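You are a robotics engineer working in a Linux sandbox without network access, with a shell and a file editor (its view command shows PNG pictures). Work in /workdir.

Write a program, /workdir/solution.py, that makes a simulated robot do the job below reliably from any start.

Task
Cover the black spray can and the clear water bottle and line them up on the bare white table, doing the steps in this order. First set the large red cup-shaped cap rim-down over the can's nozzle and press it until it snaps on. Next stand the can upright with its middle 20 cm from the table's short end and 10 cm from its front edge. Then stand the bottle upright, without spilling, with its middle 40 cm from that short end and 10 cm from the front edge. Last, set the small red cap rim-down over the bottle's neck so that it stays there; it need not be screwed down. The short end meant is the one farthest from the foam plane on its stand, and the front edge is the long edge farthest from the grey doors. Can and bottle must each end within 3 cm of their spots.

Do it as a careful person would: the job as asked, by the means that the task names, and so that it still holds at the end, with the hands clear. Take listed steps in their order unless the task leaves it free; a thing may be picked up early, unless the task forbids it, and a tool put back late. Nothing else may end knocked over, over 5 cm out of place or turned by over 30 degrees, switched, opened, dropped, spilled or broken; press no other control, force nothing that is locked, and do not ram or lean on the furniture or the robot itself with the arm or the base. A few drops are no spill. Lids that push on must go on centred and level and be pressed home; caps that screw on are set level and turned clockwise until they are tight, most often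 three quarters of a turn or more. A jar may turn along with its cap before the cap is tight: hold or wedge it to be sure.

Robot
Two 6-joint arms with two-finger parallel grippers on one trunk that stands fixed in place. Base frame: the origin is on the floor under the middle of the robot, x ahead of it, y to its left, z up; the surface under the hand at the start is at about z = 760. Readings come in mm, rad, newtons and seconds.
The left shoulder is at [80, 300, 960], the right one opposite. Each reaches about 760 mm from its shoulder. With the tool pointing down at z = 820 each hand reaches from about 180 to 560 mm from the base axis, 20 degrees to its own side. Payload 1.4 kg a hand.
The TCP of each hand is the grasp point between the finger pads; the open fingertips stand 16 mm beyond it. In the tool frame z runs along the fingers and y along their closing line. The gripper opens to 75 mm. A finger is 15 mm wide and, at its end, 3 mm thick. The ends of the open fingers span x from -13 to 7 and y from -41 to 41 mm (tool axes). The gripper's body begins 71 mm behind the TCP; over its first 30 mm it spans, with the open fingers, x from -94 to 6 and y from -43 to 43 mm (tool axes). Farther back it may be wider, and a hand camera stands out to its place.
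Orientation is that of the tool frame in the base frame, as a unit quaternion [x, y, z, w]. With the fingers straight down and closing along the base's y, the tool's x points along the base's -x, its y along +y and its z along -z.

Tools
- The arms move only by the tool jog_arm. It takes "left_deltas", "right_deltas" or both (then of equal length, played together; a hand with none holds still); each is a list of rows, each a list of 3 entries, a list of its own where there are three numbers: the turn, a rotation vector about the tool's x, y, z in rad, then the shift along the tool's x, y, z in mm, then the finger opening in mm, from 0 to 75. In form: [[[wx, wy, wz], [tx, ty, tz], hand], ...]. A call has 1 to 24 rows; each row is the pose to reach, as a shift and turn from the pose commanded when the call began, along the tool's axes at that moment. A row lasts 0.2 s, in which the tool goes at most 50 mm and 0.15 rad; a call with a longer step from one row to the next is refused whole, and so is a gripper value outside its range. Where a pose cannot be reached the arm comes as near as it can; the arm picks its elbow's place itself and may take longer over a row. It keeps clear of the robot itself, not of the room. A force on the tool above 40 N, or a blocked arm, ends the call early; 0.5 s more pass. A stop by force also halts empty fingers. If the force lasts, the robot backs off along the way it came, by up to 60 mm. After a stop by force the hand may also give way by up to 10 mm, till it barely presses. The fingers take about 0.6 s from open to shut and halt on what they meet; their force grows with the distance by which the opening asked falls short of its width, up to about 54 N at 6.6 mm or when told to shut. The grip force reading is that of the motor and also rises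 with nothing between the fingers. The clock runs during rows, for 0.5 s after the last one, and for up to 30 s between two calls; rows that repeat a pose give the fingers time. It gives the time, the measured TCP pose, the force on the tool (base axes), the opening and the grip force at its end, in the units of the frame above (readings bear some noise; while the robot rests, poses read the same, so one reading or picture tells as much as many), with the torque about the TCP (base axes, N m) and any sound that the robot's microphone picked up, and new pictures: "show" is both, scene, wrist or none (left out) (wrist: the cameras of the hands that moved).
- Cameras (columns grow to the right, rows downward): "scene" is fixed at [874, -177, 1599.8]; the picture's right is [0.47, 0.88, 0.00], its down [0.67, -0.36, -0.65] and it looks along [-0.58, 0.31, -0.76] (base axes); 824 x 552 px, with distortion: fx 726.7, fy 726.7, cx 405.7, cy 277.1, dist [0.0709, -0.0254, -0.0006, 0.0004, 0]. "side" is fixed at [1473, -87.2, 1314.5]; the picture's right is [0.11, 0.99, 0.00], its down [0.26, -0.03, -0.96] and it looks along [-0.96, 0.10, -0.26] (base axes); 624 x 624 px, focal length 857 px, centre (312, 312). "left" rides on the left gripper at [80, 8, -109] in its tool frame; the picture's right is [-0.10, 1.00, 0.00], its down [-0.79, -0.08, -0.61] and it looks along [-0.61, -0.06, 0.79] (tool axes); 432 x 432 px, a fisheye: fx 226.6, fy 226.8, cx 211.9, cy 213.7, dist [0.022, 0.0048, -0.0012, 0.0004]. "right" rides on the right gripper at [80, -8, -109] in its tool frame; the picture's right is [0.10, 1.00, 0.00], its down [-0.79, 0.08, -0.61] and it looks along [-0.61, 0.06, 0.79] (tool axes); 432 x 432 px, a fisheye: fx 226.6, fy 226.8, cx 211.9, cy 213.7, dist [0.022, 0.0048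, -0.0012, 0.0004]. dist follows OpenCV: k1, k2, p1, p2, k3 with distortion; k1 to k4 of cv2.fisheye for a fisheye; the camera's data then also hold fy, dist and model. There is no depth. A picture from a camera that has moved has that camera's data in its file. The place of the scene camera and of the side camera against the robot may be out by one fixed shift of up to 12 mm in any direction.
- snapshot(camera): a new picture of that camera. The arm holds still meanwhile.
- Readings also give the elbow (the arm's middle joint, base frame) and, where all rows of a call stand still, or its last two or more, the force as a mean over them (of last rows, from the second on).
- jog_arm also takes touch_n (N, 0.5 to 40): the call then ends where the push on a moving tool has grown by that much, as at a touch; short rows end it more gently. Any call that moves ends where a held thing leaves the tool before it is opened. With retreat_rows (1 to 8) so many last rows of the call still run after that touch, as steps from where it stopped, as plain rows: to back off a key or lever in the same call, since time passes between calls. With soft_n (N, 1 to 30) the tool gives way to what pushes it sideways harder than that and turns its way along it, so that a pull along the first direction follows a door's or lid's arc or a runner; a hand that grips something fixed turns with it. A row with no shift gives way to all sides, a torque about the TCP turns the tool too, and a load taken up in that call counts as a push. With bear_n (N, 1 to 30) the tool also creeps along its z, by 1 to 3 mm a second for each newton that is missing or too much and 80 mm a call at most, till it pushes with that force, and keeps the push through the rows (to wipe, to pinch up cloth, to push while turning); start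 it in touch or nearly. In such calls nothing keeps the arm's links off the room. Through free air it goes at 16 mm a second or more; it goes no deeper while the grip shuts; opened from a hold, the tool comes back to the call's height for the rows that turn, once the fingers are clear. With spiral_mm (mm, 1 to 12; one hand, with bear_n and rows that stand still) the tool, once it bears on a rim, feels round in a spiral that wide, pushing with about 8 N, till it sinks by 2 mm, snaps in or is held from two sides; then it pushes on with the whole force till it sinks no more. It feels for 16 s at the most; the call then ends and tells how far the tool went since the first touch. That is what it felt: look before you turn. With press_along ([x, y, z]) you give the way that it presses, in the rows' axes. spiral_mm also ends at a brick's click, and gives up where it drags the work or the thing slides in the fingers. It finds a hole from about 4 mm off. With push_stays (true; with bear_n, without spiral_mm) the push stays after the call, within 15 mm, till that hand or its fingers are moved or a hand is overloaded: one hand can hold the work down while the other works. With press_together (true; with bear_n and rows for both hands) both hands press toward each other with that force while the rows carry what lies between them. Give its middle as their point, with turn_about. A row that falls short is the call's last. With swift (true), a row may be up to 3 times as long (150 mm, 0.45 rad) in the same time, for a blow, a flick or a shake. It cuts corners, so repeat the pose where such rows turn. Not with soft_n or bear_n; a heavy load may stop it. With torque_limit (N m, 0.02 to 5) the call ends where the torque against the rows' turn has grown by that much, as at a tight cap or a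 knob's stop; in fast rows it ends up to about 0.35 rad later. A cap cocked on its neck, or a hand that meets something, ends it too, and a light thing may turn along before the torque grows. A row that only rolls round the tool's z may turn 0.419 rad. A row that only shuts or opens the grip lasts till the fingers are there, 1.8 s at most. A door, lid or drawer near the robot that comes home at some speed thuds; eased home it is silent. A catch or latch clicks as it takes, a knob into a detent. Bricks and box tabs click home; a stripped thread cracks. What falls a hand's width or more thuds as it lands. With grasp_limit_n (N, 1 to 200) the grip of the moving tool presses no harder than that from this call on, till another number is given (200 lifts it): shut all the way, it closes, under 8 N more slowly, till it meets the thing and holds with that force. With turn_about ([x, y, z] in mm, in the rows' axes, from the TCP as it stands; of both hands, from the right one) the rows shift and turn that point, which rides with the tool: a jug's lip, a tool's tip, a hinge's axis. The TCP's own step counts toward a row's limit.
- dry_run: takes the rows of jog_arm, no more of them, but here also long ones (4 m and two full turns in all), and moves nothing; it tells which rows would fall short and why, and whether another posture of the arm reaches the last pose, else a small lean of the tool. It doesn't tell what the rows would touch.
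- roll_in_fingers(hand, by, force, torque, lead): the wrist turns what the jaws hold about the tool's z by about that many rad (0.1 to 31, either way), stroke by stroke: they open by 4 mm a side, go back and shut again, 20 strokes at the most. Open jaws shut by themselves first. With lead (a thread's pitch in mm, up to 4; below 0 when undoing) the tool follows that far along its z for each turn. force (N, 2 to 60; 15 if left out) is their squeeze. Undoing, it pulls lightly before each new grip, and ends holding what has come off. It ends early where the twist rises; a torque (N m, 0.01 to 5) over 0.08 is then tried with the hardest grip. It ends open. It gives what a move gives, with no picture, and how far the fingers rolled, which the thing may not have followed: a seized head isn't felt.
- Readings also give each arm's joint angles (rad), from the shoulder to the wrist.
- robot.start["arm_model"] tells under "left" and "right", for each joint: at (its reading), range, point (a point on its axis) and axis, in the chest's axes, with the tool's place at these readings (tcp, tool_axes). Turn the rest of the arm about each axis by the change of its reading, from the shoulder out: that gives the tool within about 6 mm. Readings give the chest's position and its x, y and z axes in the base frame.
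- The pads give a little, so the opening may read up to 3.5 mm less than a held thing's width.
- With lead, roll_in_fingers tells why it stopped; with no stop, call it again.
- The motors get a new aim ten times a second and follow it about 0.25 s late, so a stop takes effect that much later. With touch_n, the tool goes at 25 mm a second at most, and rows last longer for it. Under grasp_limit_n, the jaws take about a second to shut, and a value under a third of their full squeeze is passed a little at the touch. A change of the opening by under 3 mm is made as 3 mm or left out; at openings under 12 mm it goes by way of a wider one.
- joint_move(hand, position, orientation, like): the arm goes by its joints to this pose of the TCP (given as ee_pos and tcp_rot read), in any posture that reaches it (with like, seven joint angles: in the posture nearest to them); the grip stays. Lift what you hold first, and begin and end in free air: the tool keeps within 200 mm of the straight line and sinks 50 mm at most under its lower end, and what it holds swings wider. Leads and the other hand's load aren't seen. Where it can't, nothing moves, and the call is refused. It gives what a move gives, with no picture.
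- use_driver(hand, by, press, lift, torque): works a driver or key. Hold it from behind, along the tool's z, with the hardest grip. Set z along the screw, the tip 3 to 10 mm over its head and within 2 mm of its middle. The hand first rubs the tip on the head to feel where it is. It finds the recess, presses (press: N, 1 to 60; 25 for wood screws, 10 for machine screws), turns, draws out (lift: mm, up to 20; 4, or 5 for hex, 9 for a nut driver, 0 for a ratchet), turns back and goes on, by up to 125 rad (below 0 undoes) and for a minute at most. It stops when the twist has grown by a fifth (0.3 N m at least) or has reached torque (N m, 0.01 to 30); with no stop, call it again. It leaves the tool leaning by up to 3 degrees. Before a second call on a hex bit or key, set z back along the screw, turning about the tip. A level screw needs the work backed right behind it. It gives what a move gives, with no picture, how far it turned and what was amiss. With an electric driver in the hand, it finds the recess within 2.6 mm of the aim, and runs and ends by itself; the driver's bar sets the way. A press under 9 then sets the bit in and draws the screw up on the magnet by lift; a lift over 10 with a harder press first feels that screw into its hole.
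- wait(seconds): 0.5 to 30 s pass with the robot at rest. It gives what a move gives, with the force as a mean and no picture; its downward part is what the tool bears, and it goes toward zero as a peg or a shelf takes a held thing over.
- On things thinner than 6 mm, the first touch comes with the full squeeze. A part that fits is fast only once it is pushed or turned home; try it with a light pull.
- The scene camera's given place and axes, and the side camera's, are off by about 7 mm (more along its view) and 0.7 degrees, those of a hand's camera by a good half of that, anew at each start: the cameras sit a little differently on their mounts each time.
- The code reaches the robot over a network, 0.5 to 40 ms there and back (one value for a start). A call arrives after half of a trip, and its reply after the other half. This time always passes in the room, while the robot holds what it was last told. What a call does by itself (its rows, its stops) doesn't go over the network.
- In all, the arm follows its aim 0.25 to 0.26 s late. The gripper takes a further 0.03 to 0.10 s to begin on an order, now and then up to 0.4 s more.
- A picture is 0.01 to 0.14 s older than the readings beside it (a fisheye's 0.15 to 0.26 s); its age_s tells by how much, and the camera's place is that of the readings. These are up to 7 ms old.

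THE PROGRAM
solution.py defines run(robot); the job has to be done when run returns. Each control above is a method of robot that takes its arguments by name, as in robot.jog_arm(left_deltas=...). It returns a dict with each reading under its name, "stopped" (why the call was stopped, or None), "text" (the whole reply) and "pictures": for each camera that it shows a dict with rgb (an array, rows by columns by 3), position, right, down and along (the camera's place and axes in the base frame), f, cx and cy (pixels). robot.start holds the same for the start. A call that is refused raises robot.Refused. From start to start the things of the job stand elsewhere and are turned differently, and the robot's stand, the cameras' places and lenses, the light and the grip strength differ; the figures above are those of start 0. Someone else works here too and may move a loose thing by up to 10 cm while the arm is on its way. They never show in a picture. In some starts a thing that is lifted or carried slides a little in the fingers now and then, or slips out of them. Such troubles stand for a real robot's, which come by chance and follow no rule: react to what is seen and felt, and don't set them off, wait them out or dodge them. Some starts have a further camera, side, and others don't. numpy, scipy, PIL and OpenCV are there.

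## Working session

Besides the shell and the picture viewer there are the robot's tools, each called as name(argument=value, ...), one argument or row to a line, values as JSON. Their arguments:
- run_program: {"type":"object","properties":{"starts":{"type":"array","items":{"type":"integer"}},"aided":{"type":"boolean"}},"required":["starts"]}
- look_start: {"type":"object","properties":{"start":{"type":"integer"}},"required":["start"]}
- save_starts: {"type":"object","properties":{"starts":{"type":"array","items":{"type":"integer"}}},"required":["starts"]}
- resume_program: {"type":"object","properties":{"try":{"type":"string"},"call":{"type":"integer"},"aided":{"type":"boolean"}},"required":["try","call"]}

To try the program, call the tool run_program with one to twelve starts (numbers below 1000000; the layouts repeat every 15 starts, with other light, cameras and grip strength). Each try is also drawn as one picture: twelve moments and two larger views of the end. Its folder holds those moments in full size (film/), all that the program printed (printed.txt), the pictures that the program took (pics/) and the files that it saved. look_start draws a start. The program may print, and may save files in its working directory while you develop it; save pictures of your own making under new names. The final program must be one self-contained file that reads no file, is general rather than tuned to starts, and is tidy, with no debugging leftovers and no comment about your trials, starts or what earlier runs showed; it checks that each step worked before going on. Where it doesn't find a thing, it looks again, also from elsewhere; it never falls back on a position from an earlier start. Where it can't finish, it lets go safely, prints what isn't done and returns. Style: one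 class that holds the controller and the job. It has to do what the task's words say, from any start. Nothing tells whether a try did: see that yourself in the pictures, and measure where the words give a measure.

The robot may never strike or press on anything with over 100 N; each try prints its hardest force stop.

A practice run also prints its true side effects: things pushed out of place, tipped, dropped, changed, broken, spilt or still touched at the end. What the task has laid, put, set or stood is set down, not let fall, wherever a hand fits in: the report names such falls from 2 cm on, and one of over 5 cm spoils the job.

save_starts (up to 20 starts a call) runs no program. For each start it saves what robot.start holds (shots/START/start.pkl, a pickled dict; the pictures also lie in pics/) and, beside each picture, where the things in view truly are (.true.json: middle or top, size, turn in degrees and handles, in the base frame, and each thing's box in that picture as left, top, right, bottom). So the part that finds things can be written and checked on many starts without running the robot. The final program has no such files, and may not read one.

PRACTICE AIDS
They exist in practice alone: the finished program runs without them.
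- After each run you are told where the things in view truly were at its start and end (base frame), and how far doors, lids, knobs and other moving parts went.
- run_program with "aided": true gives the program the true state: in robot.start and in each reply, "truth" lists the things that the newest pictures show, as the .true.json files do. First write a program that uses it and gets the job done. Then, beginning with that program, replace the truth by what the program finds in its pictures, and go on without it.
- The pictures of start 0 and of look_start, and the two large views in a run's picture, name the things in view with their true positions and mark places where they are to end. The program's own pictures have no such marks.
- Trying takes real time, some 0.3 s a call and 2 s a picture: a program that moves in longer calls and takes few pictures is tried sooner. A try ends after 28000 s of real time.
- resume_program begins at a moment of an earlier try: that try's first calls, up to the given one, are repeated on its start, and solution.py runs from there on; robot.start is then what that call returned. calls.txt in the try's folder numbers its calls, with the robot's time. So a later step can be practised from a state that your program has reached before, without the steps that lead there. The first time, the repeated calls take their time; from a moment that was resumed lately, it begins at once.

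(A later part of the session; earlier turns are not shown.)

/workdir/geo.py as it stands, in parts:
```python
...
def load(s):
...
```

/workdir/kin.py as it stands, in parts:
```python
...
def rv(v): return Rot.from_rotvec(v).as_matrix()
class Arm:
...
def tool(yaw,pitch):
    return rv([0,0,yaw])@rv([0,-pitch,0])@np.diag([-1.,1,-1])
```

```bash
cd /workdir; ls runs/003_start0 runs/003_start0/pics; grep -v "^\[{'name" runs/003_start0/printed.txt | cut -c1-900 | head -10; grep "^\[{'name" runs/003_start0/printed.txt | cut -c1-700 | head -3; head -12 runs/003_start0/calls.txt | cut -c1-200
```

```text
runs/003_start0:
calls.txt
film
film.png
pics
printed.txt
solution.py

runs/003_start0/pics:
000_left.json
000_left.png
000_right.json
000_right.png
000_scene.json
000_scene.png
000_side.json
000_side.png
003_left.json
003_left.png
004_scene.json
004_scene.png
/workdir/runs/003_start0 ['.link', 'solution.py', 'printed.txt', 'pics'] ['Refused', 'start']
{'stopped': None, 'text': "t: 1.2\nleft_ee_pos: [397.2, 299.7, 1000.6]\nleft_tcp_rot: [0.004, 1.0, 0.003, -0.002]\nleft_ft_force: [-3.0, -0.6, -2.1]\nleft_wrist_torque: [0.02, -0.11, -0.03]\nleft_grip_width: 75.0\nleft_finger_force: 0.0\nleft_joint angles: [0.005, 0.445, 0.0, 1.199, 1.503, 1.578, -0.005]\nleft_elbow: [192.9, 299.1, 1198.0]\nright_ee_pos: [396.2, -298.5, 884.1]\nright_tcp_rot: [-0.003, 1.0, 0.004, -0.002]\nright_ft_force: [0.5, 0.0, 0.1]\nright_wrist_torque: [-0.02, -0.01, -0.01]\nright_grip_width: 75.0\nright_finger_force: 0.1\nright_joint angles: [0.002, 0.468, 0.0, 1.63, 1.047, 1.562, -0.003]\nright_elbow: [198.9, -300.1, 1196.0]\nleft joints allow a turn about the tool's z of: [2.094, -2.094]\nchest position: [0.0, -0.0, 959.7]\nchest axes: [[1.0, 0.0, 0.0], [0.0, 1.0, 0.0], [0.0, 0.0, 1.0]]", 't': 1.2,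 'left_ee_pos': [397.2, 299.7, 1000.6], 'left_tcp_rot': [0.004, 1.
{'stopped': None, 'text': 't: 2.7\nleft_ee_pos: [397.3, 299.2, 1000.7]\nleft_tcp_rot: [0.005, 1.0, 0.003, -0.002]\nleft_ft_force: [-0.8, 0.3, -0.4]\nleft_mean force: [-1.42, -0.02, -1.39]\nleft_wrist_torque: [-0.01, -0.03, -0.03]\nleft_grip_width: 75.0\nleft_finger_force: 0.0\nleft_joint angles: [0.007, 0.443, 0.0, 1.199, 1.503, 1.578, -0.003]\nleft_elbow: [192.9, 299.1, 1198.0]\nright_ee_pos: [396.2, -298.6, 884.1]\nright_tcp_rot: [-0.003, 1.0, 0.004, -0.002]\nright_ft_force: [0.4, 0.3, 0.1]\nright_mean force: [0.15, 0.12, 0.06]\nright_wrist_torque: [-0.04, 0.0, -0.01]\nright_grip_width: 75.0\nright_finger_force: 0.1\nright_joint angles: [0.002, 0.468, 0.0, 1.63, 1.047, 1.562, -0.003]\nright_elbow: [198.9, -300.1, 1196.0]\nchest position: [0.0, -0.0, 959.7]\nchest axes: [[1.0, 0.0, 0.0], [0.0, 1.0, 0.0], [0.0, 0.0, 1.0]]', 't': 2.7, 'left_ee_pos': [397.3, 299.2, 1000.7], 'left_tcp_rot':
{'stopped': None, 'text': "t: 3.6\nleft_ee_pos: [397.3, 299.2, 1000.7]\nleft_tcp_rot: [0.005, 1.0, 0.003, -0.002]\nleft_ft_force: [-0.8, -0.4, -2.2]\nleft_mean force: [-1.06, 0.21, -1.51]\nleft_wrist_torque: [-0.01, -0.03, -0.01]\nleft_grip_width: 75.0\nleft_finger_force: 0.0\nleft_joint angles: [0.007, 0.443, 0.0, 1.197, 1.503, 1.578, -0.003]\nleft_elbow: [192.9, 299.1, 1198.0]\nright_ee_pos: [396.2, -298.6, 884.1]\nright_tcp_rot: [-0.003, 1.0, 0.004, -0.002]\nright_ft_force: [-0.2, 0.2, -0.2]\nright_mean force: [-0.1, -0.17, 0.01]\nright_wrist_torque: [0.02, 0.01, 0.01]\nright_grip_width: 75.0\nright_finger_force: 0.1\nright_joint angles: [0.002, 0.468, 0.0, 1.63, 1.047, 1.562, -0.003]\nright_elbow: [198.9, -300.1, 1196.0]\nleft joints allow a turn about the tool's z of: [2.094, -2.094]\nchest position: [0.0, -0.0, 959.7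]\nchest axes: [[1.0, 0.0, 0.0], [0.0, 1.0, 0.0], [0.0, 0.0, 1.0]]
{'stopped': None, 'text': 'taken', 'taken': ''}
{'stopped': None, 'text': 'left hand would fall short: row 1 (row 1: joint 4 at its end (1 is at the shoulder); short by 395.0 mm and 0.0 rad; no clear posture reaches the last pose from here)', 'left hand would fall short': 'row 1 (row 1: joint 4 at its end (1 is at the shoulder); short by 395.0 mm and 0.0 rad; no clear posture reaches the last pose from here)'}
{'stopped': None, 'text': 't: 4.7\nleft_ee_pos: [452.1, 199.0, 1051.9]\nleft_tcp_rot: [0.002, 0.923, -0.003, 0.384]\nleft_ft_force: [0.2, 0.1, 0.2]\nleft_wrist_torque: [-0.01, -0.04, -0.04]\nleft_grip_width: 75.0\nleft_finger_force: 0.0\nleft_joint angles: [0.316, -0.002, 0.0, 1.695, 0.686, 1.785, 0.225]\nleft_elbow: [79.0, 293.9, 1223.9]\nright_ee_pos: [396.2, -298.6, 884.1]\nright_tcp_rot: [-0.003, 1.0, 0.004, -0.002]\nright_ft_force: [1.4, 0.2, 0.3]\nright_wrist_torque: [0.03, -0.04, 0.0]\nright_grip_width: 75.0\nright_finger_force: 0.1\nright_joint angles: [0.0, 0.468, 0.0, 1.63, 1.047, 1.562, -0.003]\nright_elbow: [198.9, -300.1, 1196.0]\nchest position: [0.0, -0.0, 959.7]\nchest axes: [[1.0, 0.0, 0.0], [0.0, 1.0, 0.0], [0.0, 0.0, 1.0]]', 't': 4.7, 'left_ee_pos': [452.1, 199.0, 1051.9], 'left_tcp_rot': [0.002, 0.923, -0.003, 0.384], 'left_ft_force': [0.2, 0.1, 0.2], 'left_wrist_torq
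{'stopped': None, 'text': "t: 5.8\nleft_ee_pos: [451.0, 199.9, 1048.6]\nleft_tcp_rot: [0.001, 0.925, -0.001, 0.38]\nleft_ft_force: [0.8, 0.2, 0.1]\nleft_mean force: [1.7, -0.1, 0.48]\nleft_wrist_torque: [-0.02, -0.01, 0.01]\nleft_grip_width: 0.0\nleft_finger_force: 39.9\nleft_joint angles: [0.314, -0.002, 0.0, 1.703, 0.684, 1.787, 0.225]\nleft_elbow: [79.0, 293.9, 1223.9]\nright_ee_pos: [396.2, -298.6, 884.1]\nright_tcp_rot: [-0.003, 1.0, 0.004, -0.002]\nright_ft_force: [-0.6, 1.6, -0.3]\nright_mean force: [0.03, 0.11, 0.0]\nright_wrist_torque: [0.02, 0.0, 0.0]\nright_grip_width: 75.0\nright_finger_force: 0.0\nright_joint angles: [0.002, 0.468, 0.0, 1.63, 1.047, 1.562, -0.003]\nright_elbow: [198.9, -300.1, 1196.0]\nleft joints allow a turn about the tool's z of: [2.269, -1.745]\nchest position: [0.0, -0.0, 959.7]\nchest axes: [[1.0, 0.0, 0.0], [0.0, 1.0, 0.0], [0.0, 0.0, 1.0]]", 't': 5.8
6.5 [451.1, 200.3, 1048.6] [0.001, 0.925, -0.001, 0.381] [1.4, -0.5, 0.8]
7.2 [451.4, 200.8, 1048.7] [0.001, 0.925, -0.001, 0.38] [0.1, -0.3, -0.5]
[{'name': 'spray can', 'centre': [506.0, 103.0, 849.0], 'size': [66.0, 66.0, 179.0], 'yaw': 165.0, 'tilt': 0, 'foot_top_z': [760.0, 939.0]}, {'name': 'work table', 'top': [825.0, -513.0, 760.0], 'size': [1780.0, 1080.0], 'yaw': -90.0}, {'name': 'water bottle', 'centre': [610.0, 18.0, 881.0], 'size': [76.0, 76.0, 243.0], 'yaw': 0.0, 'tilt': 0, 'foot_top_z': [760.0, 1003.0]}, {'name': 'lid', 'centre': [420.0, -61.0, 771.0], 'size': [35.0, 35.0, 22.0], 'yaw': -90.0, 'tilt': 0, 'foot_top_z': [760.0, 782.0]}, {'name': 'lid', 'centre': [460.0, 329.0, 786.0], 'size': [66.0, 66.0, 51.0], 'yaw': -90.0, 'tilt': 0, 'foot_top_z': [760.0, 811.0]}, {'name': 'glue spreader', 'centre': [560.0, -71.0, 762.0]
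[{'name': 'spray can', 'centre': [506.0, 103.0, 849.0], 'size': [66.0, 66.0, 179.0], 'yaw': 165.0, 'tilt': 0, 'foot_top_z': [760.0, 939.0]}, {'name': 'work table', 'top': [825.0, -513.0, 760.0], 'size': [1780.0, 1080.0], 'yaw': -90.0}, {'name': 'water bottle', 'centre': [610.0, 18.0, 881.0], 'size': [76.0, 76.0, 243.0], 'yaw': 0.0, 'tilt': 0, 'foot_top_z': [760.0, 1003.0]}, {'name': 'lid', 'centre': [420.0, -61.0, 771.0], 'size': [35.0, 35.0, 22.0], 'yaw': -90.0, 'tilt': 0, 'foot_top_z': [760.0, 782.0]}, {'name': 'lid', 'centre': [460.0, 329.0, 786.0], 'size': [66.0, 66.0, 51.0], 'yaw': -90.0, 'tilt': 0, 'foot_top_z': [760.0, 811.0]}, {'name': 'glue spreader', 'centre': [560.0, -71.0, 762.0]
[{'name': 'spray can', 'centre': [506.0, 103.0, 849.0], 'size': [66.0, 66.0, 179.0], 'yaw': 165.0, 'tilt': 0, 'foot_top_z': [760.0, 939.0]}, {'name': 'work table', 'top': [825.0, -513.0, 760.0], 'size': [1780.0, 1080.0], 'yaw': -90.0}, {'name': 'water bottle', 'centre': [610.0, 18.0, 881.0], 'size': [76.0, 76.0, 243.0], 'yaw': 0.0, 'tilt': 0, 'foot_top_z': [760.0, 1003.0]}, {'name': 'lid', 'centre': [420.0, -61.0, 771.0], 'size': [35.0, 35.0, 22.0], 'yaw': -90.0, 'tilt': 0, 'foot_top_z': [760.0, 782.0]}, {'name': 'lid', 'centre': [460.0, 329.0, 786.0], 'size': [66.0, 66.0, 51.0], 'yaw': -90.0, 'tilt': 0, 'foot_top_z': [760.0, 811.0]}, {'name': 'glue spreader', 'centre': [560.0, -71.0, 762.0]
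1 1.2 s jog_arm
2 2.7 s wait
3 3.6 s jog_arm
4 3.6 s snapshot
5 3.6 s dry_run
6 4.7 s joint_move
7 5.8 s jog_arm
8 6.5 s jog_arm
9 7.2 s jog_arm
10 7.9 s jog_arm
11 8.6 s jog_arm
12 9.3 s jog_arm
```

```bash
cd /workdir; cat > base.py <<'E'
import pickle
class B:
    def __init__(s,robot):
        s.robot=robot; s.last=robot.start; s.log=[('start',None,robot.start)]
        s.cmd={h:s.pose(h) for h in('left','right')}; s.grip={h:s.last[h+'_grip_width'] for h in s.cmd}
        if 'arm_model' in robot.start: s.arm={h:Arm(robot.start['arm_model'][h]) for h in s.cmd}
    def pose(s,h): return np.array(s.last[h+'_ee_pos']),Rot.from_quat(s.last[h+'_tcp_rot']).as_matrix()
    def call(s,name,tag=None,**k):
        r=getattr(s.robot,name)(**k); s.log.append((name,tag,dict(r,cmd=dict(s.cmd))))
        if 'left_ee_pos' in r: s.last=r
        if r.get('stopped'): print('STOPPED',name,r['stopped'])
        return r
    def move(s,h,p=None,R=None,grip=None,step=40,hold=0,tag=None,**k):
        p0,R0=s.cmd[h]; p=p0 if p is None else np.array(p,float); R=R0 if R is None else R
        if grip is not None: s.grip[h]=grip
        w=Rot.from_matrix(R0.T@R).as_rotvec(); t=R0.T@(p-p0)
        n=int(max(1,np.ceil(np.linalg.norm(t)/step),np.ceil(np.linalg.norm(w)/.12)))
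        if n+hold>24:
            s.move(h,(p+p0)/2,R0@rv(w/2),step=step); return s.move(h,p,R,step=step,hold=hold,tag=tag,**k)
        rows=[[list(w*min(i,n)/n),list(t*min(i,n)/n),s.grip[h]] for i in range(1,n+1+hold)]
        s.cmd[h]=(p,R)
        return s.call('jog_arm',tag,**{h+'_deltas':rows},**k)
    def jm(s,h,p,R):
        s.cmd[h]=(np.array(p,float),R)
        return s.call('joint_move',hand=h,position=list(map(float,p)),orientation=list(Rot.from_matrix(R).as_quat()))
    def rep(s,h,tag=''):
        r=s.last;p,R=s.pose(h)
        print(tag,r['t'],'pos',p,'err',np.round(p-s.cmd[h][0],1),np.round(np.degrees(Rot.from_matrix(R@s.cmd[h][1].T).as_rotvec()),1),'F',r[h+'_ft_force'],'w',r[h+'_grip_width'],r[h+'_finger_force'],{k:v for k,v in r.items() if not k.startswith(('left_','right_','chest','left joints','right joints')) and k not in('t','text','pictures','truth') and v})
    def snap(s,c,tag=None): return s.call('snapshot',tag,camera=c)
    def truth(s):
        o={}
        for n,t,r in s.log:
            for t in r.get('truth') or []:
                n=t['name']
                if n=='lid': n='big' if t['size'][0]>50 else 'small'
                o[n]=t
        return o
    def save(s): pickle.dump(s.log,open('log.pkl','wb'))
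D=np.radians
def aim(h,p): return np.arctan2(p[1]-(300 if h=='left' else -300),p[0]-60)
E
cat > exp.py <<'E'
def run(robot):
    b=B(robot); T=b.truth()
    can=np.array(T['spray can']['centre']); bot=np.array(T['water bottle']['centre']); big=np.array(T['big']['centre']); sm=np.array(T['small']['centre'])
    def at(h,tgt,z,back,pitch,dyaw=0,tag=None,show='wrist'):
        y=aim(h,tgt)+D(dyaw); p=np.r_[tgt[:2]-back*np.array([np.cos(y),np.sin(y)]),z]
        b.move(h,p,tool(y,D(pitch)),hold=3,show=show,tag=tag); b.rep(h,tag)
    b.jm('left',[400,300,950],tool(0,D(20)))
    b.jm('right',[400,-300,950],tool(0,D(20)))
    at('left',big,950,100,20,tag='big0')
    at('left',big,870,60,40,tag='big1')
    at('left',big,830,60,50,tag='big2',show='both')
    at('left',big,1000,60,50,tag='up')
    at('left',can,1030,100,30,tag='can0')
    at('left',can,1000,0,45,tag='can1',show='both'); b.snap('side')
    at('left',can,970,0,55,tag='can2')
    at('left',can,960,70,55,tag='can3')
    at('left',can,900,100,55,tag='can4')
    at('left',can,860,120,55,tag='can5')
    at('left',can,1000,200,40,tag='can6')
    at('right',sm,900,60,20,tag='sm0')
    at('right',sm,810,10,40,tag='sm1',show='both'); b.snap('side')
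    at('right',sm,1000,60,40,tag='up')
    at('right',bot,1060,120,55,tag='bot0')
    at('right',bot,1040,0,55,tag='bot1',show='both'); b.snap('side')
    at('right',bot,1040,60,60,tag='bot2')
    at('right',bot,1000,50,60,tag='bot3')
    at('right',bot,940,110,60,tag='bot4')
    at('right',bot,880,150,55,tag='bot5')
    b.save()
E
cat kin.py base.py exp.py > solution.py
```

```text
(no output)
```

run_program(
  starts=[0],
  aided=true,
)

```text
start 0: the program ran to its end; ended at 37 s after 25 calls; force stops 0; side effects: none; picture: runs/004_start0/film.png
truly, at the start (base frame, mm): spray can middle [506.0, 103.0, 849.0], turned 165.0 degrees; work table top [825.0, -513.0, 760.0], turned -90.0 degrees; water bottle middle [610.0, 18.0, 881.0], turned 0.0 degrees; lid middle [420.0, -61.0, 771.0], turned -90.0 degrees; lid middle [460.0, 329.0, 786.0], turned -90.0 degrees; glue spreader middle [560.0, -71.0, 762.0], turned -94.0 degrees; tablet leg middle [636.0, -489.0, 806.0], turned to -0.1 degrees (shut -45.0, open 0.0); tablet middle [636.0, -528.0, 826.0], turned 0.0 degrees
truly, at the end (base frame, mm): spray can middle [506.0, 103.0, 849.0], turned 165.0 degrees; work table top [825.0, -513.0, 760.0], turned -90.0 degrees; water bottle middle [610.0, 18.0, 881.0], turned 0.0 degrees; lid middle [420.0, -61.0, 771.0], turned -90.0 degrees; glue spreader middle [560.0, -71.0, 762.0], turned -94.0 degrees; lid middle [460.0, 329.0, 786.0], turned -90.0 degrees
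truly, parts that move: tablet leg turns from -45 (shut) to 0 (open) degrees: -0.1 at the start, -0.1 to -0.1 on the way, -0.1 at the end
big0 3.5 pos [362.5 323.2 949.9] err [ 2.2  1.4 -0.1] [0.2 0.1 0.1] F [2.8, -0.9, 0.7] w 75.0 0.1 {}
big1 5.2 pos [401.7 326.4 874.7] err [1.5 1.7 4.7] [ 0.  -0.5 -0.1] F [0.3, -1.2, 1.6] w 75.0 0.0 {}
big2 6.7 pos [401.2 326.  834.9] err [1.  1.3 4.9] [ 0.1 -0.5 -0. ] F [-0.3, -0.5, 2.3] w 75.0 0.0 {}
up 8.8 pos [399.6 324.4 996.1] err [-0.6 -0.3 -3.9] [ 0.   0.3 -0.2] F [-3.0, 0.1, -3.8] w 75.0 0.0 {}
can0 11.0 pos [ 413.   142.8 1030.5] err [-1.5 -0.6  0.5] [ 0.1 -0.2  0.2] F [-3.0, 1.9, -2.1] w 75.0 0.1 {}
can1 12.7 pos [ 503.8  101.4 1002.7] err [-2.2 -1.6  2.7] [-0.2 -0.5  0.3] F [0.4, 0.4, 1.6] w 75.0 0.0 {}
can2 14.3 pos [505.  101.7 965.8] err [-1.  -1.3 -4.2] [0.3 0.6 0.3] F [2.9, -2.2, 0.3] w 75.0 0.0 {}
can3 15.8 pos [441.4 129.7 959.1] err [-0.6 -1.6 -0.9] [0.1 0.2 0.2] F [3.0, -1.1, 0.7] w 75.0 0.0 {}
can4 17.3 pos [416.4 140.9 907.4] err [ 1.9 -2.5  7.4] [-0.3 -0.5  0.2] F [0.3, 0.6, 2.6] w 75.0 0.0 {}
can5 18.8 pos [400.9 149.5 865. ] err [ 4.7 -2.   5. ] [-0.3 -0.3  0.4] F [-0.1, -0.9, 2.7] w 75.0 0.1 {}
can6 20.9 pos [321.4 184.2 997.2] err [-1.7  0.4 -2.8] [ 0.1  0.3 -0.1] F [-0.9, 1.1, -2.3] w 75.0 0.1 {}
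sm0 23.3 pos [365.2 -95.7 899.2] err [-4.8 -1.5 -0.8] [ 0.   0.4 -0.2] F [-3.2, -2.5, -0.9] w 75.0 0.0 {}
sm1 25.0 pos [413.8 -63.1 813.4] err [2.1 3.4 3.4] [ 0.3 -0.1 -0.1] F [-0.5, 0.2, 2.4] w 75.0 0.1 {}
up 27.1 pos [370.3 -93.9 996.4] err [ 0.3  0.3 -3.6] [-0.2  0.6  0.1] F [0.0, -1.0, -2.1] w 75.0 0.0 {}
bot0 29.1 pos [ 502.   -44.  1057.9] err [-4.1 -1.9 -2.1] [-0.1  0.4  0. ] F [-4.1, -1.9, -1.8] w 75.0 0.1 {}
bot1 31.0 pos [ 611.7   15.7 1042.7] err [ 1.7 -2.3  2.7] [-0.1  0.1 -0.3] F [4.4, 3.1, 2.8] w 75.0 0.0 {}
bot2 32.5 pos [ 559.   -14.5 1031.4] err [ 0.9 -2.5 -8.6] [-0.5  0.9 -0.2] F [-5.6, -3.6, -3.4] w 75.0 0.0 {}
bot3 34.1 pos [ 567.4   -8.9 1008.4] err [ 0.7 -1.9  8.4] [ 0.2 -0.3 -0.1] F [0.2, 0.5, 2.4] w 75.0 0.1 {}
bot4 35.8 pos [515.8 -37.1 932.4] err [ 1.  -0.  -7.6] [-0.4  0.7 -0. ] F [3.9, 2.2, -0.6] w 75.0 0.0 {}
bot5 37.3 pos [483.9 -56.6 880.8] err [3.8 0.5 0.8] [ 0.2 -0.3  0.1] F [0.6, 0.9, 2.3] w 75.0 0.0 {}
```

```bash
cd /workdir; cat > sheet.py <<'E'
import sys,pickle,numpy as np,cv2
from PIL import Image
def pics(run,cams=('left','right')):
    L=pickle.load(open(f'{run}/log.pkl','rb')); o=[]
    for i,(n,t,r) in enumerate(L):
        for c,p in (r.get('pictures') or {}).items():
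            if c in cams: o.append((i,t,c,p,r))
    return o
def grid(ims,cols,out,size=None):
    if size: ims=[cv2.resize(i,size,interpolation=cv2.INTER_AREA if size[0]<i.shape[1] else cv2.INTER_CUBIC) for i in ims]
    h=max(i.shape[0] for i in ims); w=max(i.shape[1] for i in ims)
    W=np.zeros((h*((len(ims)+cols-1)//cols),w*cols,3),np.uint8)
    for k,i in enumerate(ims): W[k//cols*h:k//cols*h+i.shape[0],k%cols*w:k%cols*w+i.shape[1]]=i
    Image.fromarray(W).save(out)
def lab(im,t):
    im=np.ascontiguousarray(im).copy(); cv2.putText(im,str(t),(3,14),0,.5,(255,255,0),1); return im
E
python - <<'E'
from sheet import *
P=pics('runs/004_start0')[2:]
P=[p for p in P if p[1]!='up']
grid([lab(p[3]['rgb'],p[1]) for p in P[:12]],4,'v/a.png')
grid([lab(p[3]['rgb'],p[1]) for p in P[12:]],4,'v/b.png')
P=pics('runs/004_start0',('side',))[1:]
grid([lab(p[3]['rgb'],p[1]) for p in P],3,'v/c.png')
E
```

```text
(no output)
```

View /workdir/v/a.png

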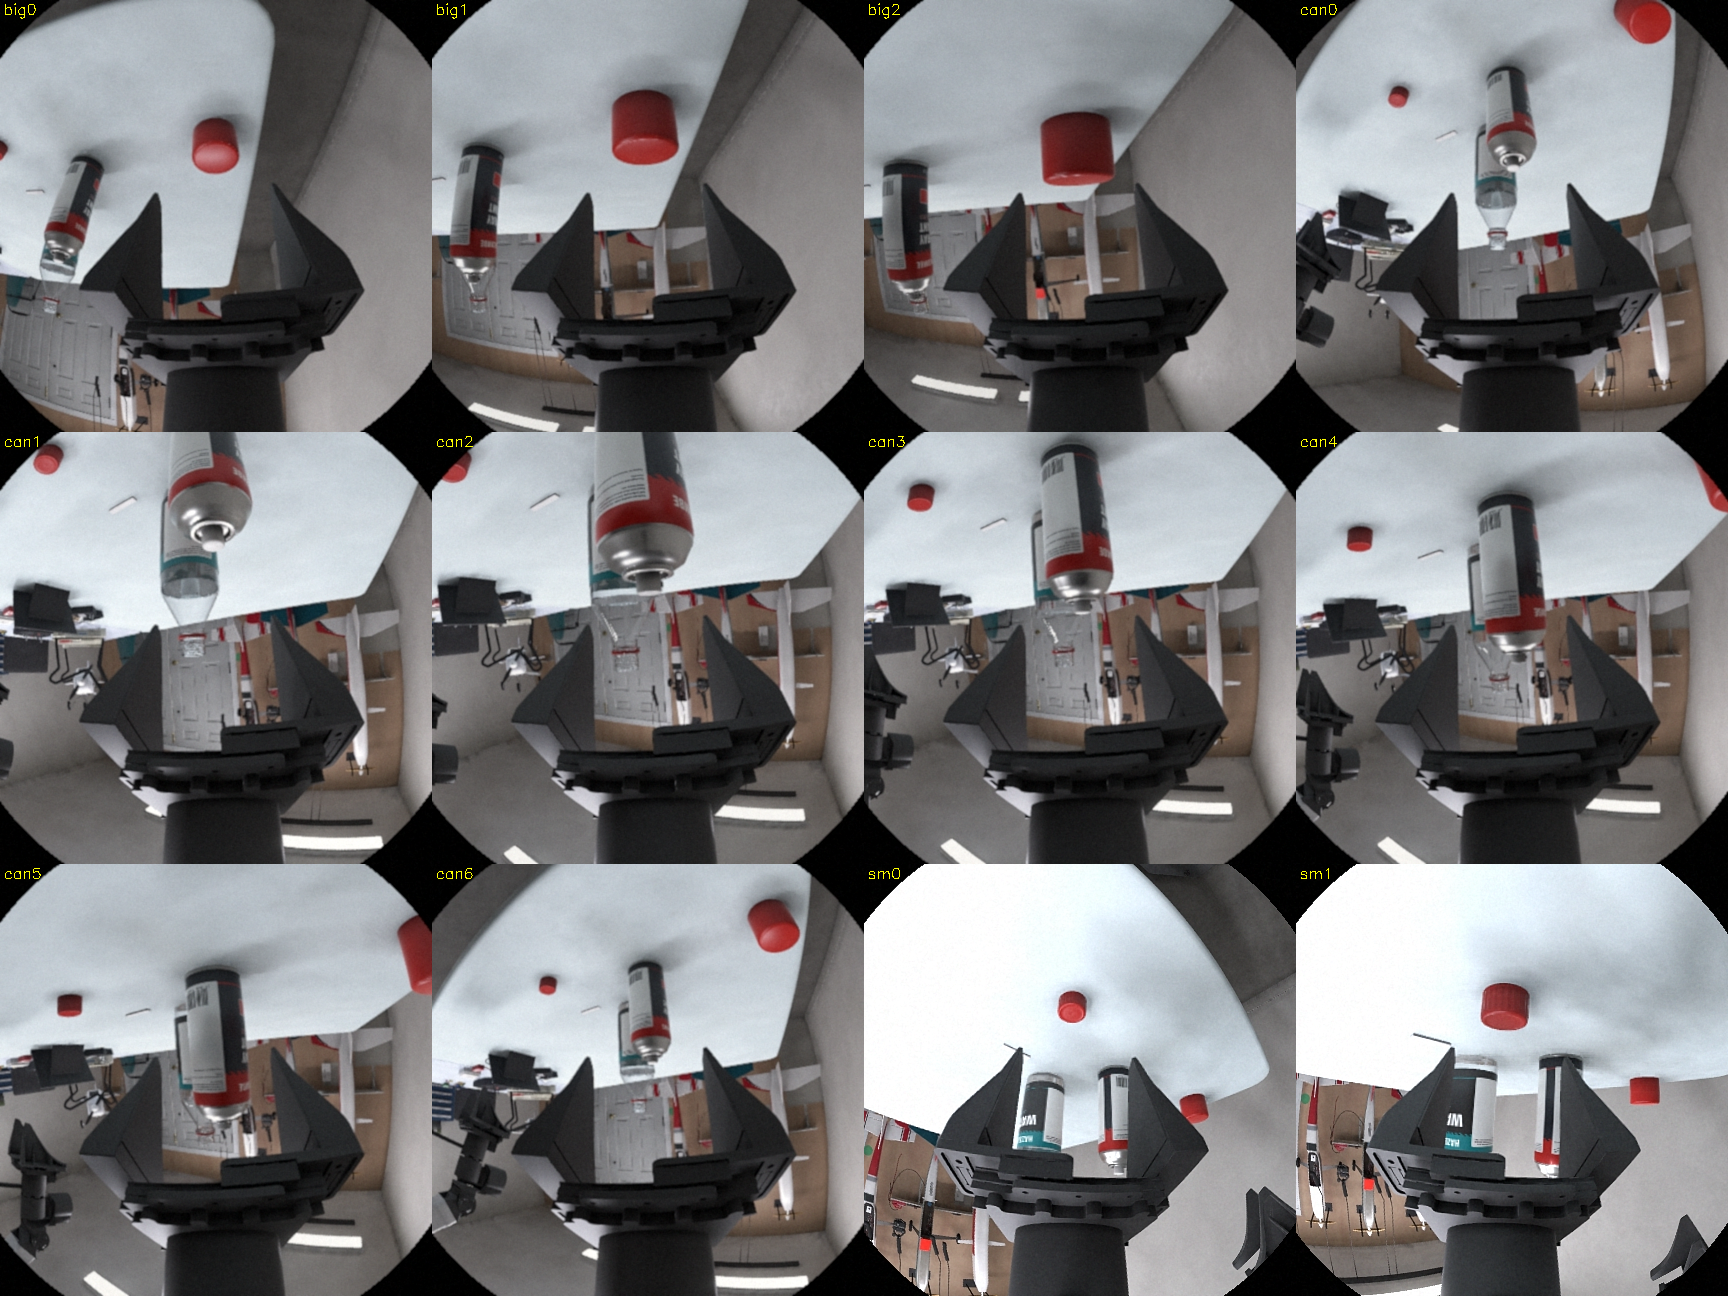

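View /workdir/v/b.png

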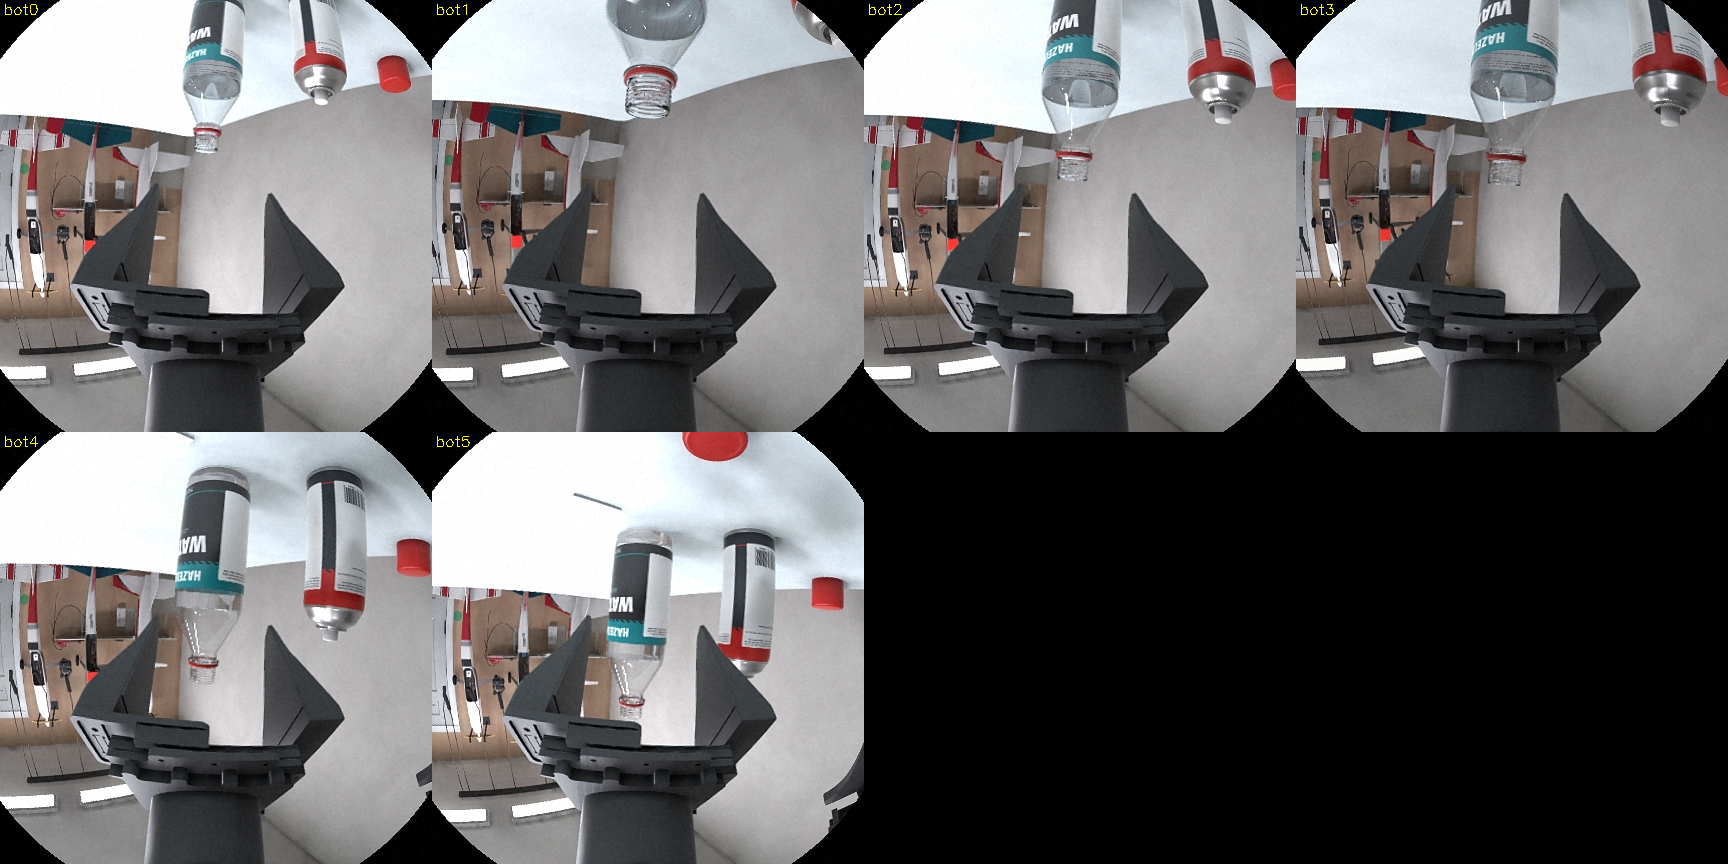

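View /workdir/v/c.png

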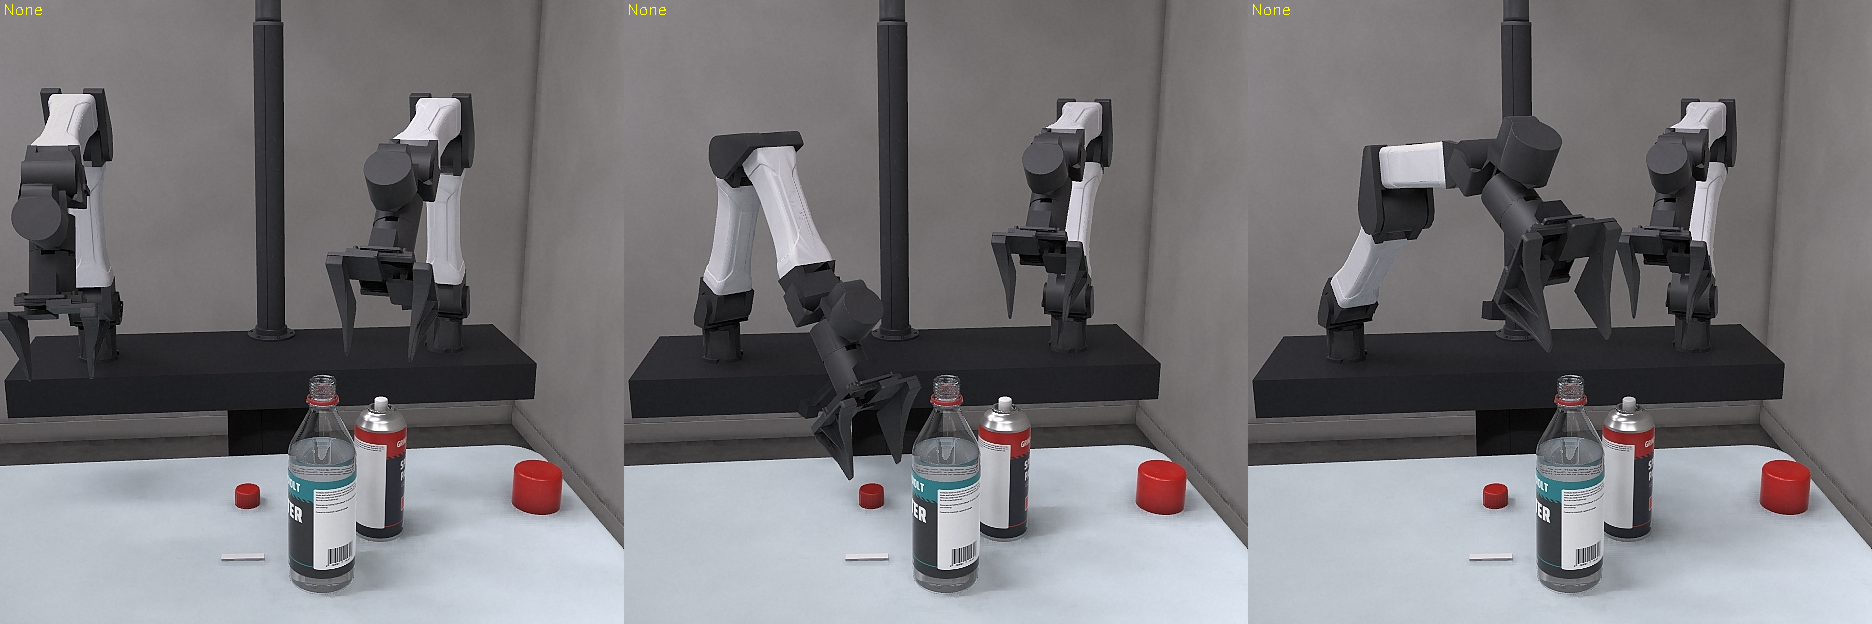

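```bash
cd /workdir; python - <<'E'
from sheet import *
P={p[1]:p[3]['rgb'] for p in pics('runs/004_start0')}
def crop(t,x,y,s): return P[t][y:y+s,x:x+s][::-1,::-1]
grid([crop('can2',140,30,150),crop('bot2',290,0,140),crop('bot1',160,20,110),crop('bot3',160,100,100),crop('sm1',170,105,80),crop('big2',160,95,110)],3,'v/a.png',(520,520))
E
```

```text
(no output)
```

View /workdir/v/a.png

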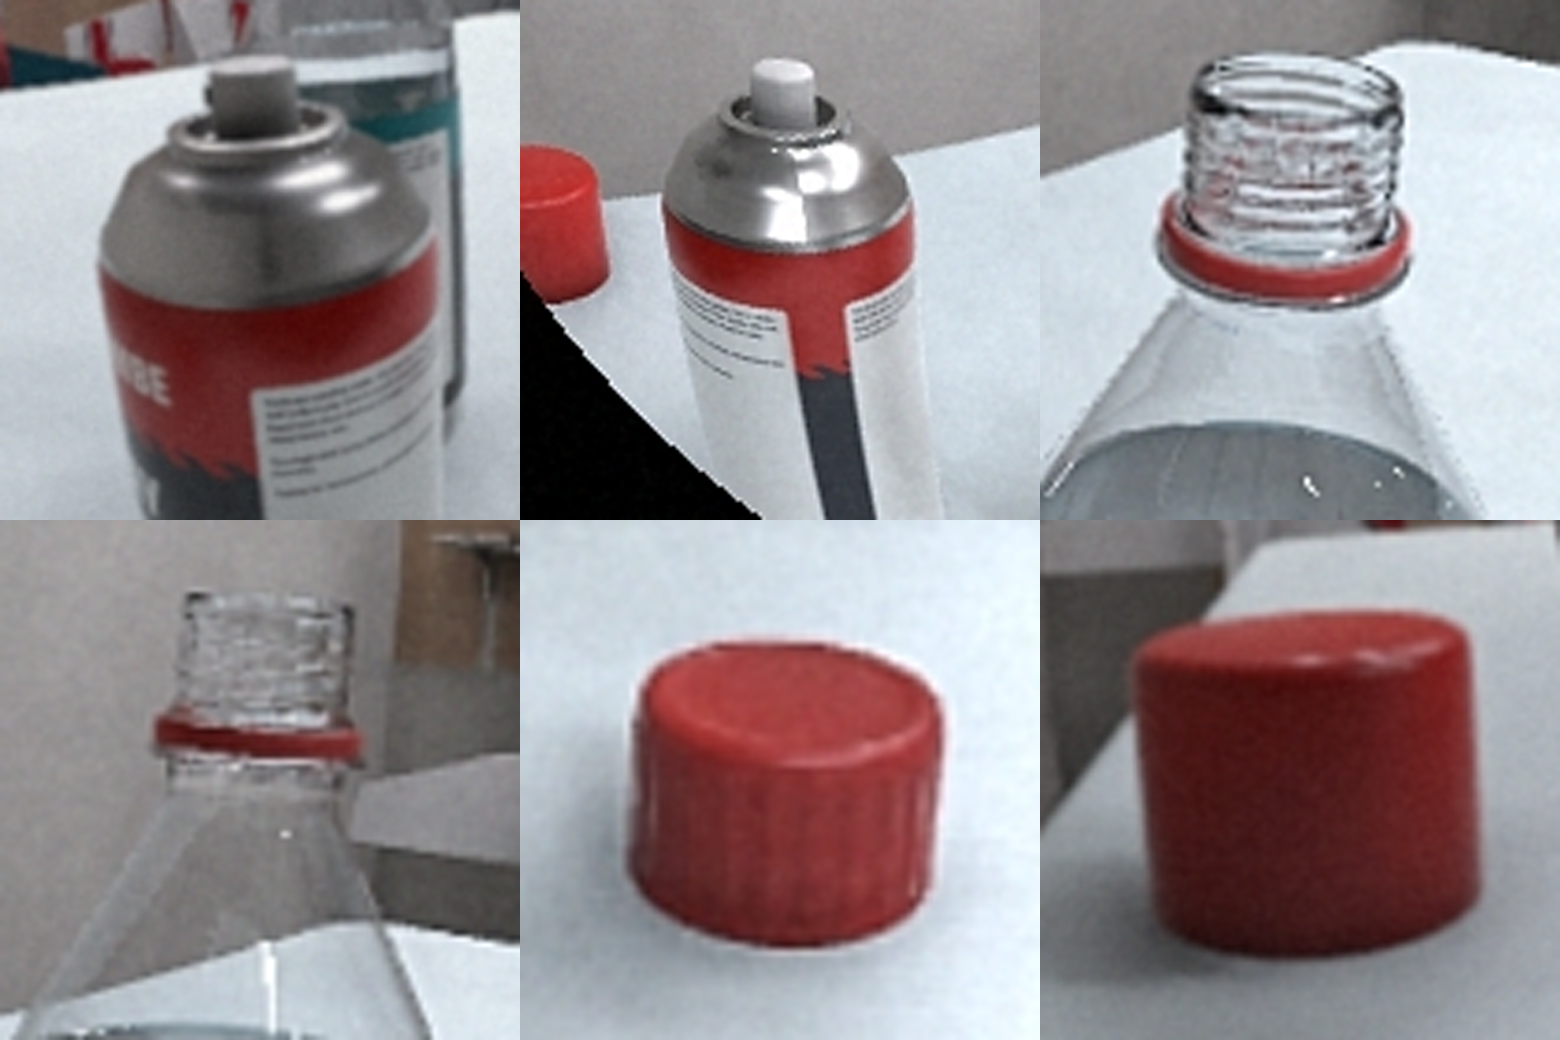

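```bash
cd /workdir; cat >> base.py <<'E'
def servo(b,h,p,R,n=4,tol=1.2,**k):
    p=np.array(p,float)
    b.move(h,p,R,**k)
    for i in range(n):
        e=p-b.pose(h)[0]
        if np.linalg.norm(e)<tol: break
        b.move(h,b.cmd[h][0]+.8*e,R)
def tr(b,*names):
    T=b.truth()
    print('   truth',[(n,T[n]['centre'],T[n]['tilt'],T[n]['foot_top_z']) for n in names])
    return np.array(T[names[0]]['centre'])
E
cat > exp.py <<'E'
def run(robot):
    b=B(robot); T=b.truth(); h='left'
    can=np.array(T['spray can']['centre']); bot=np.array(T['water bottle']['centre']); big=np.array(T['big']['centre']); sm=np.array(T['small']['centre'])
    b.jm('left',[400,300,950],tool(0,D(20)))
    pit=D(45); R=tool(aim(h,big),pit); g=np.r_[big[:2],795]
    servo(b,h,g-70*R[:,2],R); b.rep(h,'pre')
    servo(b,h,g,R,step=15); b.snap(h,'at'); b.rep(h,'at'); tr(b,'big')
    b.move(h,grip=0,grasp_limit_n=20,hold=3,show='wrist',tag='closed'); b.rep(h,'closed'); tr(b,'big')
    b.move(h,np.r_[big[:2],1000],hold=2,show='wrist',tag='lift'); b.rep(h,'lift'); tr(b,'big')
    R=tool(aim(h,can),pit); p=np.r_[can[:2],985]
    servo(b,h,p,R); b.snap(h,'over'); b.rep(h,'over'); c=tr(b,'big','spray can')
    p[:2]+=can[:2]-c[:2]
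    servo(b,h,p,R); b.snap(h,'over2'); b.snap('side');b.rep(h,'over'); c=tr(b,'big','spray can')
    for i in range(16):
        b.move(h,b.cmd[h][0]-[0,0,5],show='wrist',tag=f'd{i}',hold=2); b.rep(h,f'd{i}'); tr(b,'big','spray can')
        if b.last[h+'_ft_force'][2]>30 or b.last['stopped']: break
    b.snap('side')
    b.move(h,b.cmd[h][0]+[0,0,15],grip=75,hold=3,show='wrist',tag='open'); b.rep(h,'open'); tr(b,'big','spray can')
    b.move(h,b.cmd[h][0]-60*R[:,2],show='wrist',tag='back',hold=2); b.rep(h,'back'); tr(b,'big','spray can')
    b.save()
E
cat kin.py base.py exp.py > solution.py
```

```text
(no output)
```

run_program(
  starts=[0],
  aided=true,
)

```text
start 0: the program ran to its end; ended at 37 s after 37 calls; force stops 0; side effects: none; picture: runs/005_start0/film.png
truly, at the start (base frame, mm): spray can middle [506.0, 103.0, 849.0], turned 165.0 degrees; work table top [825.0, -513.0, 760.0], turned -90.0 degrees; water bottle middle [610.0, 18.0, 881.0], turned 0.0 degrees; lid middle [420.0, -61.0, 771.0], turned -90.0 degrees; lid middle [460.0, 329.0, 786.0], turned -90.0 degrees; glue spreader middle [560.0, -71.0, 762.0], turned -94.0 degrees; tablet leg middle [636.0, -489.0, 806.0], turned to -0.1 degrees (shut -45.0, open 0.0); tablet middle [636.0, -528.0, 826.0], turned 0.0 degrees
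truly, at the end (base frame, mm): spray can middle [507.0, 103.0, 849.0], turned 164.0 degrees; work table top [825.0, -513.0, 760.0], turned -90.0 degrees; water bottle middle [610.0, 18.0, 881.0], turned 0.0 degrees; lid middle [420.0, -61.0, 771.0], turned -90.0 degrees; lid middle [488.0, 115.0, 932.0], turned -115.0 degrees; glue spreader middle [560.0, -71.0, 762.0], turned -94.0 degrees; tablet leg middle [636.0, -489.0, 806.0], turned to -0.1 degrees (shut -45.0, open 0.0); tablet middle [636.0, -528.0, 826.0], turned 0.0 degrees
truly, parts that move: tablet leg turns from -45 (shut) to 0 (open) degrees: -0.1 at the start, -0.1 to -0.1 on the way, -0.1 at the end
y can', [506.0, 103.0, 849.0], 0, [760.0, 939.0])]
d7 25.1 pos [514.3 101.4 950.5] err [-0.9 -0.6  4.9] [-0.3 -0.5  0.4] F [-0.2, 0.1, 1.4] w 64.3 21.7 {}
   truth [('big', [509.0, 101.0, 938.0], 0, [912.0, 964.0]), ('spray can', [506.0, 103.0, 849.0], 0, [760.0, 939.0])]
d8 26.2 pos [514.4 101.5 948.2] err [-0.8 -0.5  7.6] [-0.3 -0.5  0.4] F [-0.5, -0.6, 4.3] w 64.3 22.1 {}
   truth [('big', [509.0, 101.0, 936.0], 0, [910.0, 962.0]), ('spray can', [506.0, 103.0, 849.0], 0, [760.0, 939.0])]
d9 27.3 pos [515.5 100.9 947.1] err [ 0.3 -1.1 11.5] [-0.5 -1.   0.4] F [-1.7, -0.5, 4.7] w 64.3 22.0 {}
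   truth [('big', [510.0, 100.0, 935.0], 2, [908.0, 962.0]), ('spray can', [507.0, 103.0, 850.0], 0, [760.0, 939.0])]
d10 28.5 pos [517.6  99.9 947.1] err [ 2.4 -2.1 16.5] [-0.9 -1.8  0.4] F [-1.2, -1.2, 4.2] w 64.3 21.9 {}
   truth [('big', [512.0, 99.0, 935.0], 2, [908.0, 962.0]), ('spray can', [508.0, 102.0, 850.0], 1, [760.0, 940.0])]
d11 29.6 pos [519.8  98.6 947. ] err [ 4.6 -3.4 21.4] [-1.3 -2.5  0.3] F [-0.9, 0.3, 5.9] w 64.3 22.4 {}
   truth [('big', [514.0, 98.0, 935.0], 3, [908.0, 963.0]), ('spray can', [509.0, 101.0, 850.0], 2, [760.0, 941.0])]
d12 30.7 pos [522.9  97.3 946.9] err [ 7.7 -4.7 26.3] [-1.8 -3.6  0.3] F [0.0, -0.3, 6.5] w 64.3 21.6 {}
   truth [('big', [517.0, 97.0, 936.0], 3, [908.0, 963.0]), ('spray can', [511.0, 101.0, 851.0], 3, [760.0, 942.0])]
d13 31.8 pos [524.7  96.1 946.8] err [ 9.5 -5.9 31.2] [-2.  -4.4  0.2] F [-0.8, 1.6, 7.5] w 64.2 21.6 {}
   truth [('big', [519.0, 96.0, 936.0], 4, [908.0, 964.0]), ('spray can', [512.0, 100.0, 851.0], 4, [760.0, 943.0])]
d14 32.9 pos [528.9  94.6 946.7] err [13.7 -7.4 36.1] [-2.6 -5.4  0.4] F [-1.3, 0.3, 7.6] w 64.2 21.6 {}
   truth [('big', [523.0, 95.0, 936.0], 5, [907.0, 965.0]), ('spray can', [514.0, 100.0, 852.0], 5, [759.0, 944.0])]
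d15 34.1 pos [532.2  93.7 946.4] err [17.  -8.3 40.8] [-2.9 -6.4  0.4] F [-2.3, -0.2, 7.2] w 64.2 21.5 {}
   truth [('big', [526.0, 94.0, 936.0], 6, [907.0, 966.0]), ('spray can', [516.0, 99.0, 852.0], 6, [759.0, 945.0])]
open 35.4 pos [515.4 101.3 926. ] err [ 0.2 -0.7  5.4] [-0.4 -0.7 -0. ] F [-3.3, 0.7, 1.3] w 75.0 0.0 {}
   truth [('big', [489.0, 116.0, 932.0], 29, [891.0, 972.0]), ('spray can', [507.0, 103.0, 849.0], 0, [760.0, 939.0])]
back 36.7 pos [480.8 115.1 965.6] err [ 4.4 -4.1  2.5] [-0.3 -0.3 -0.3] F [3.8, -1.5, 0.4] w 75.0 0.0 {}
   truth [('big', [488.0, 115.0, 932.0], 29, [891.0, 972.0]), ('spray can', [507.0, 103.0, 849.0], 0, [760.0, 939.0])]
```

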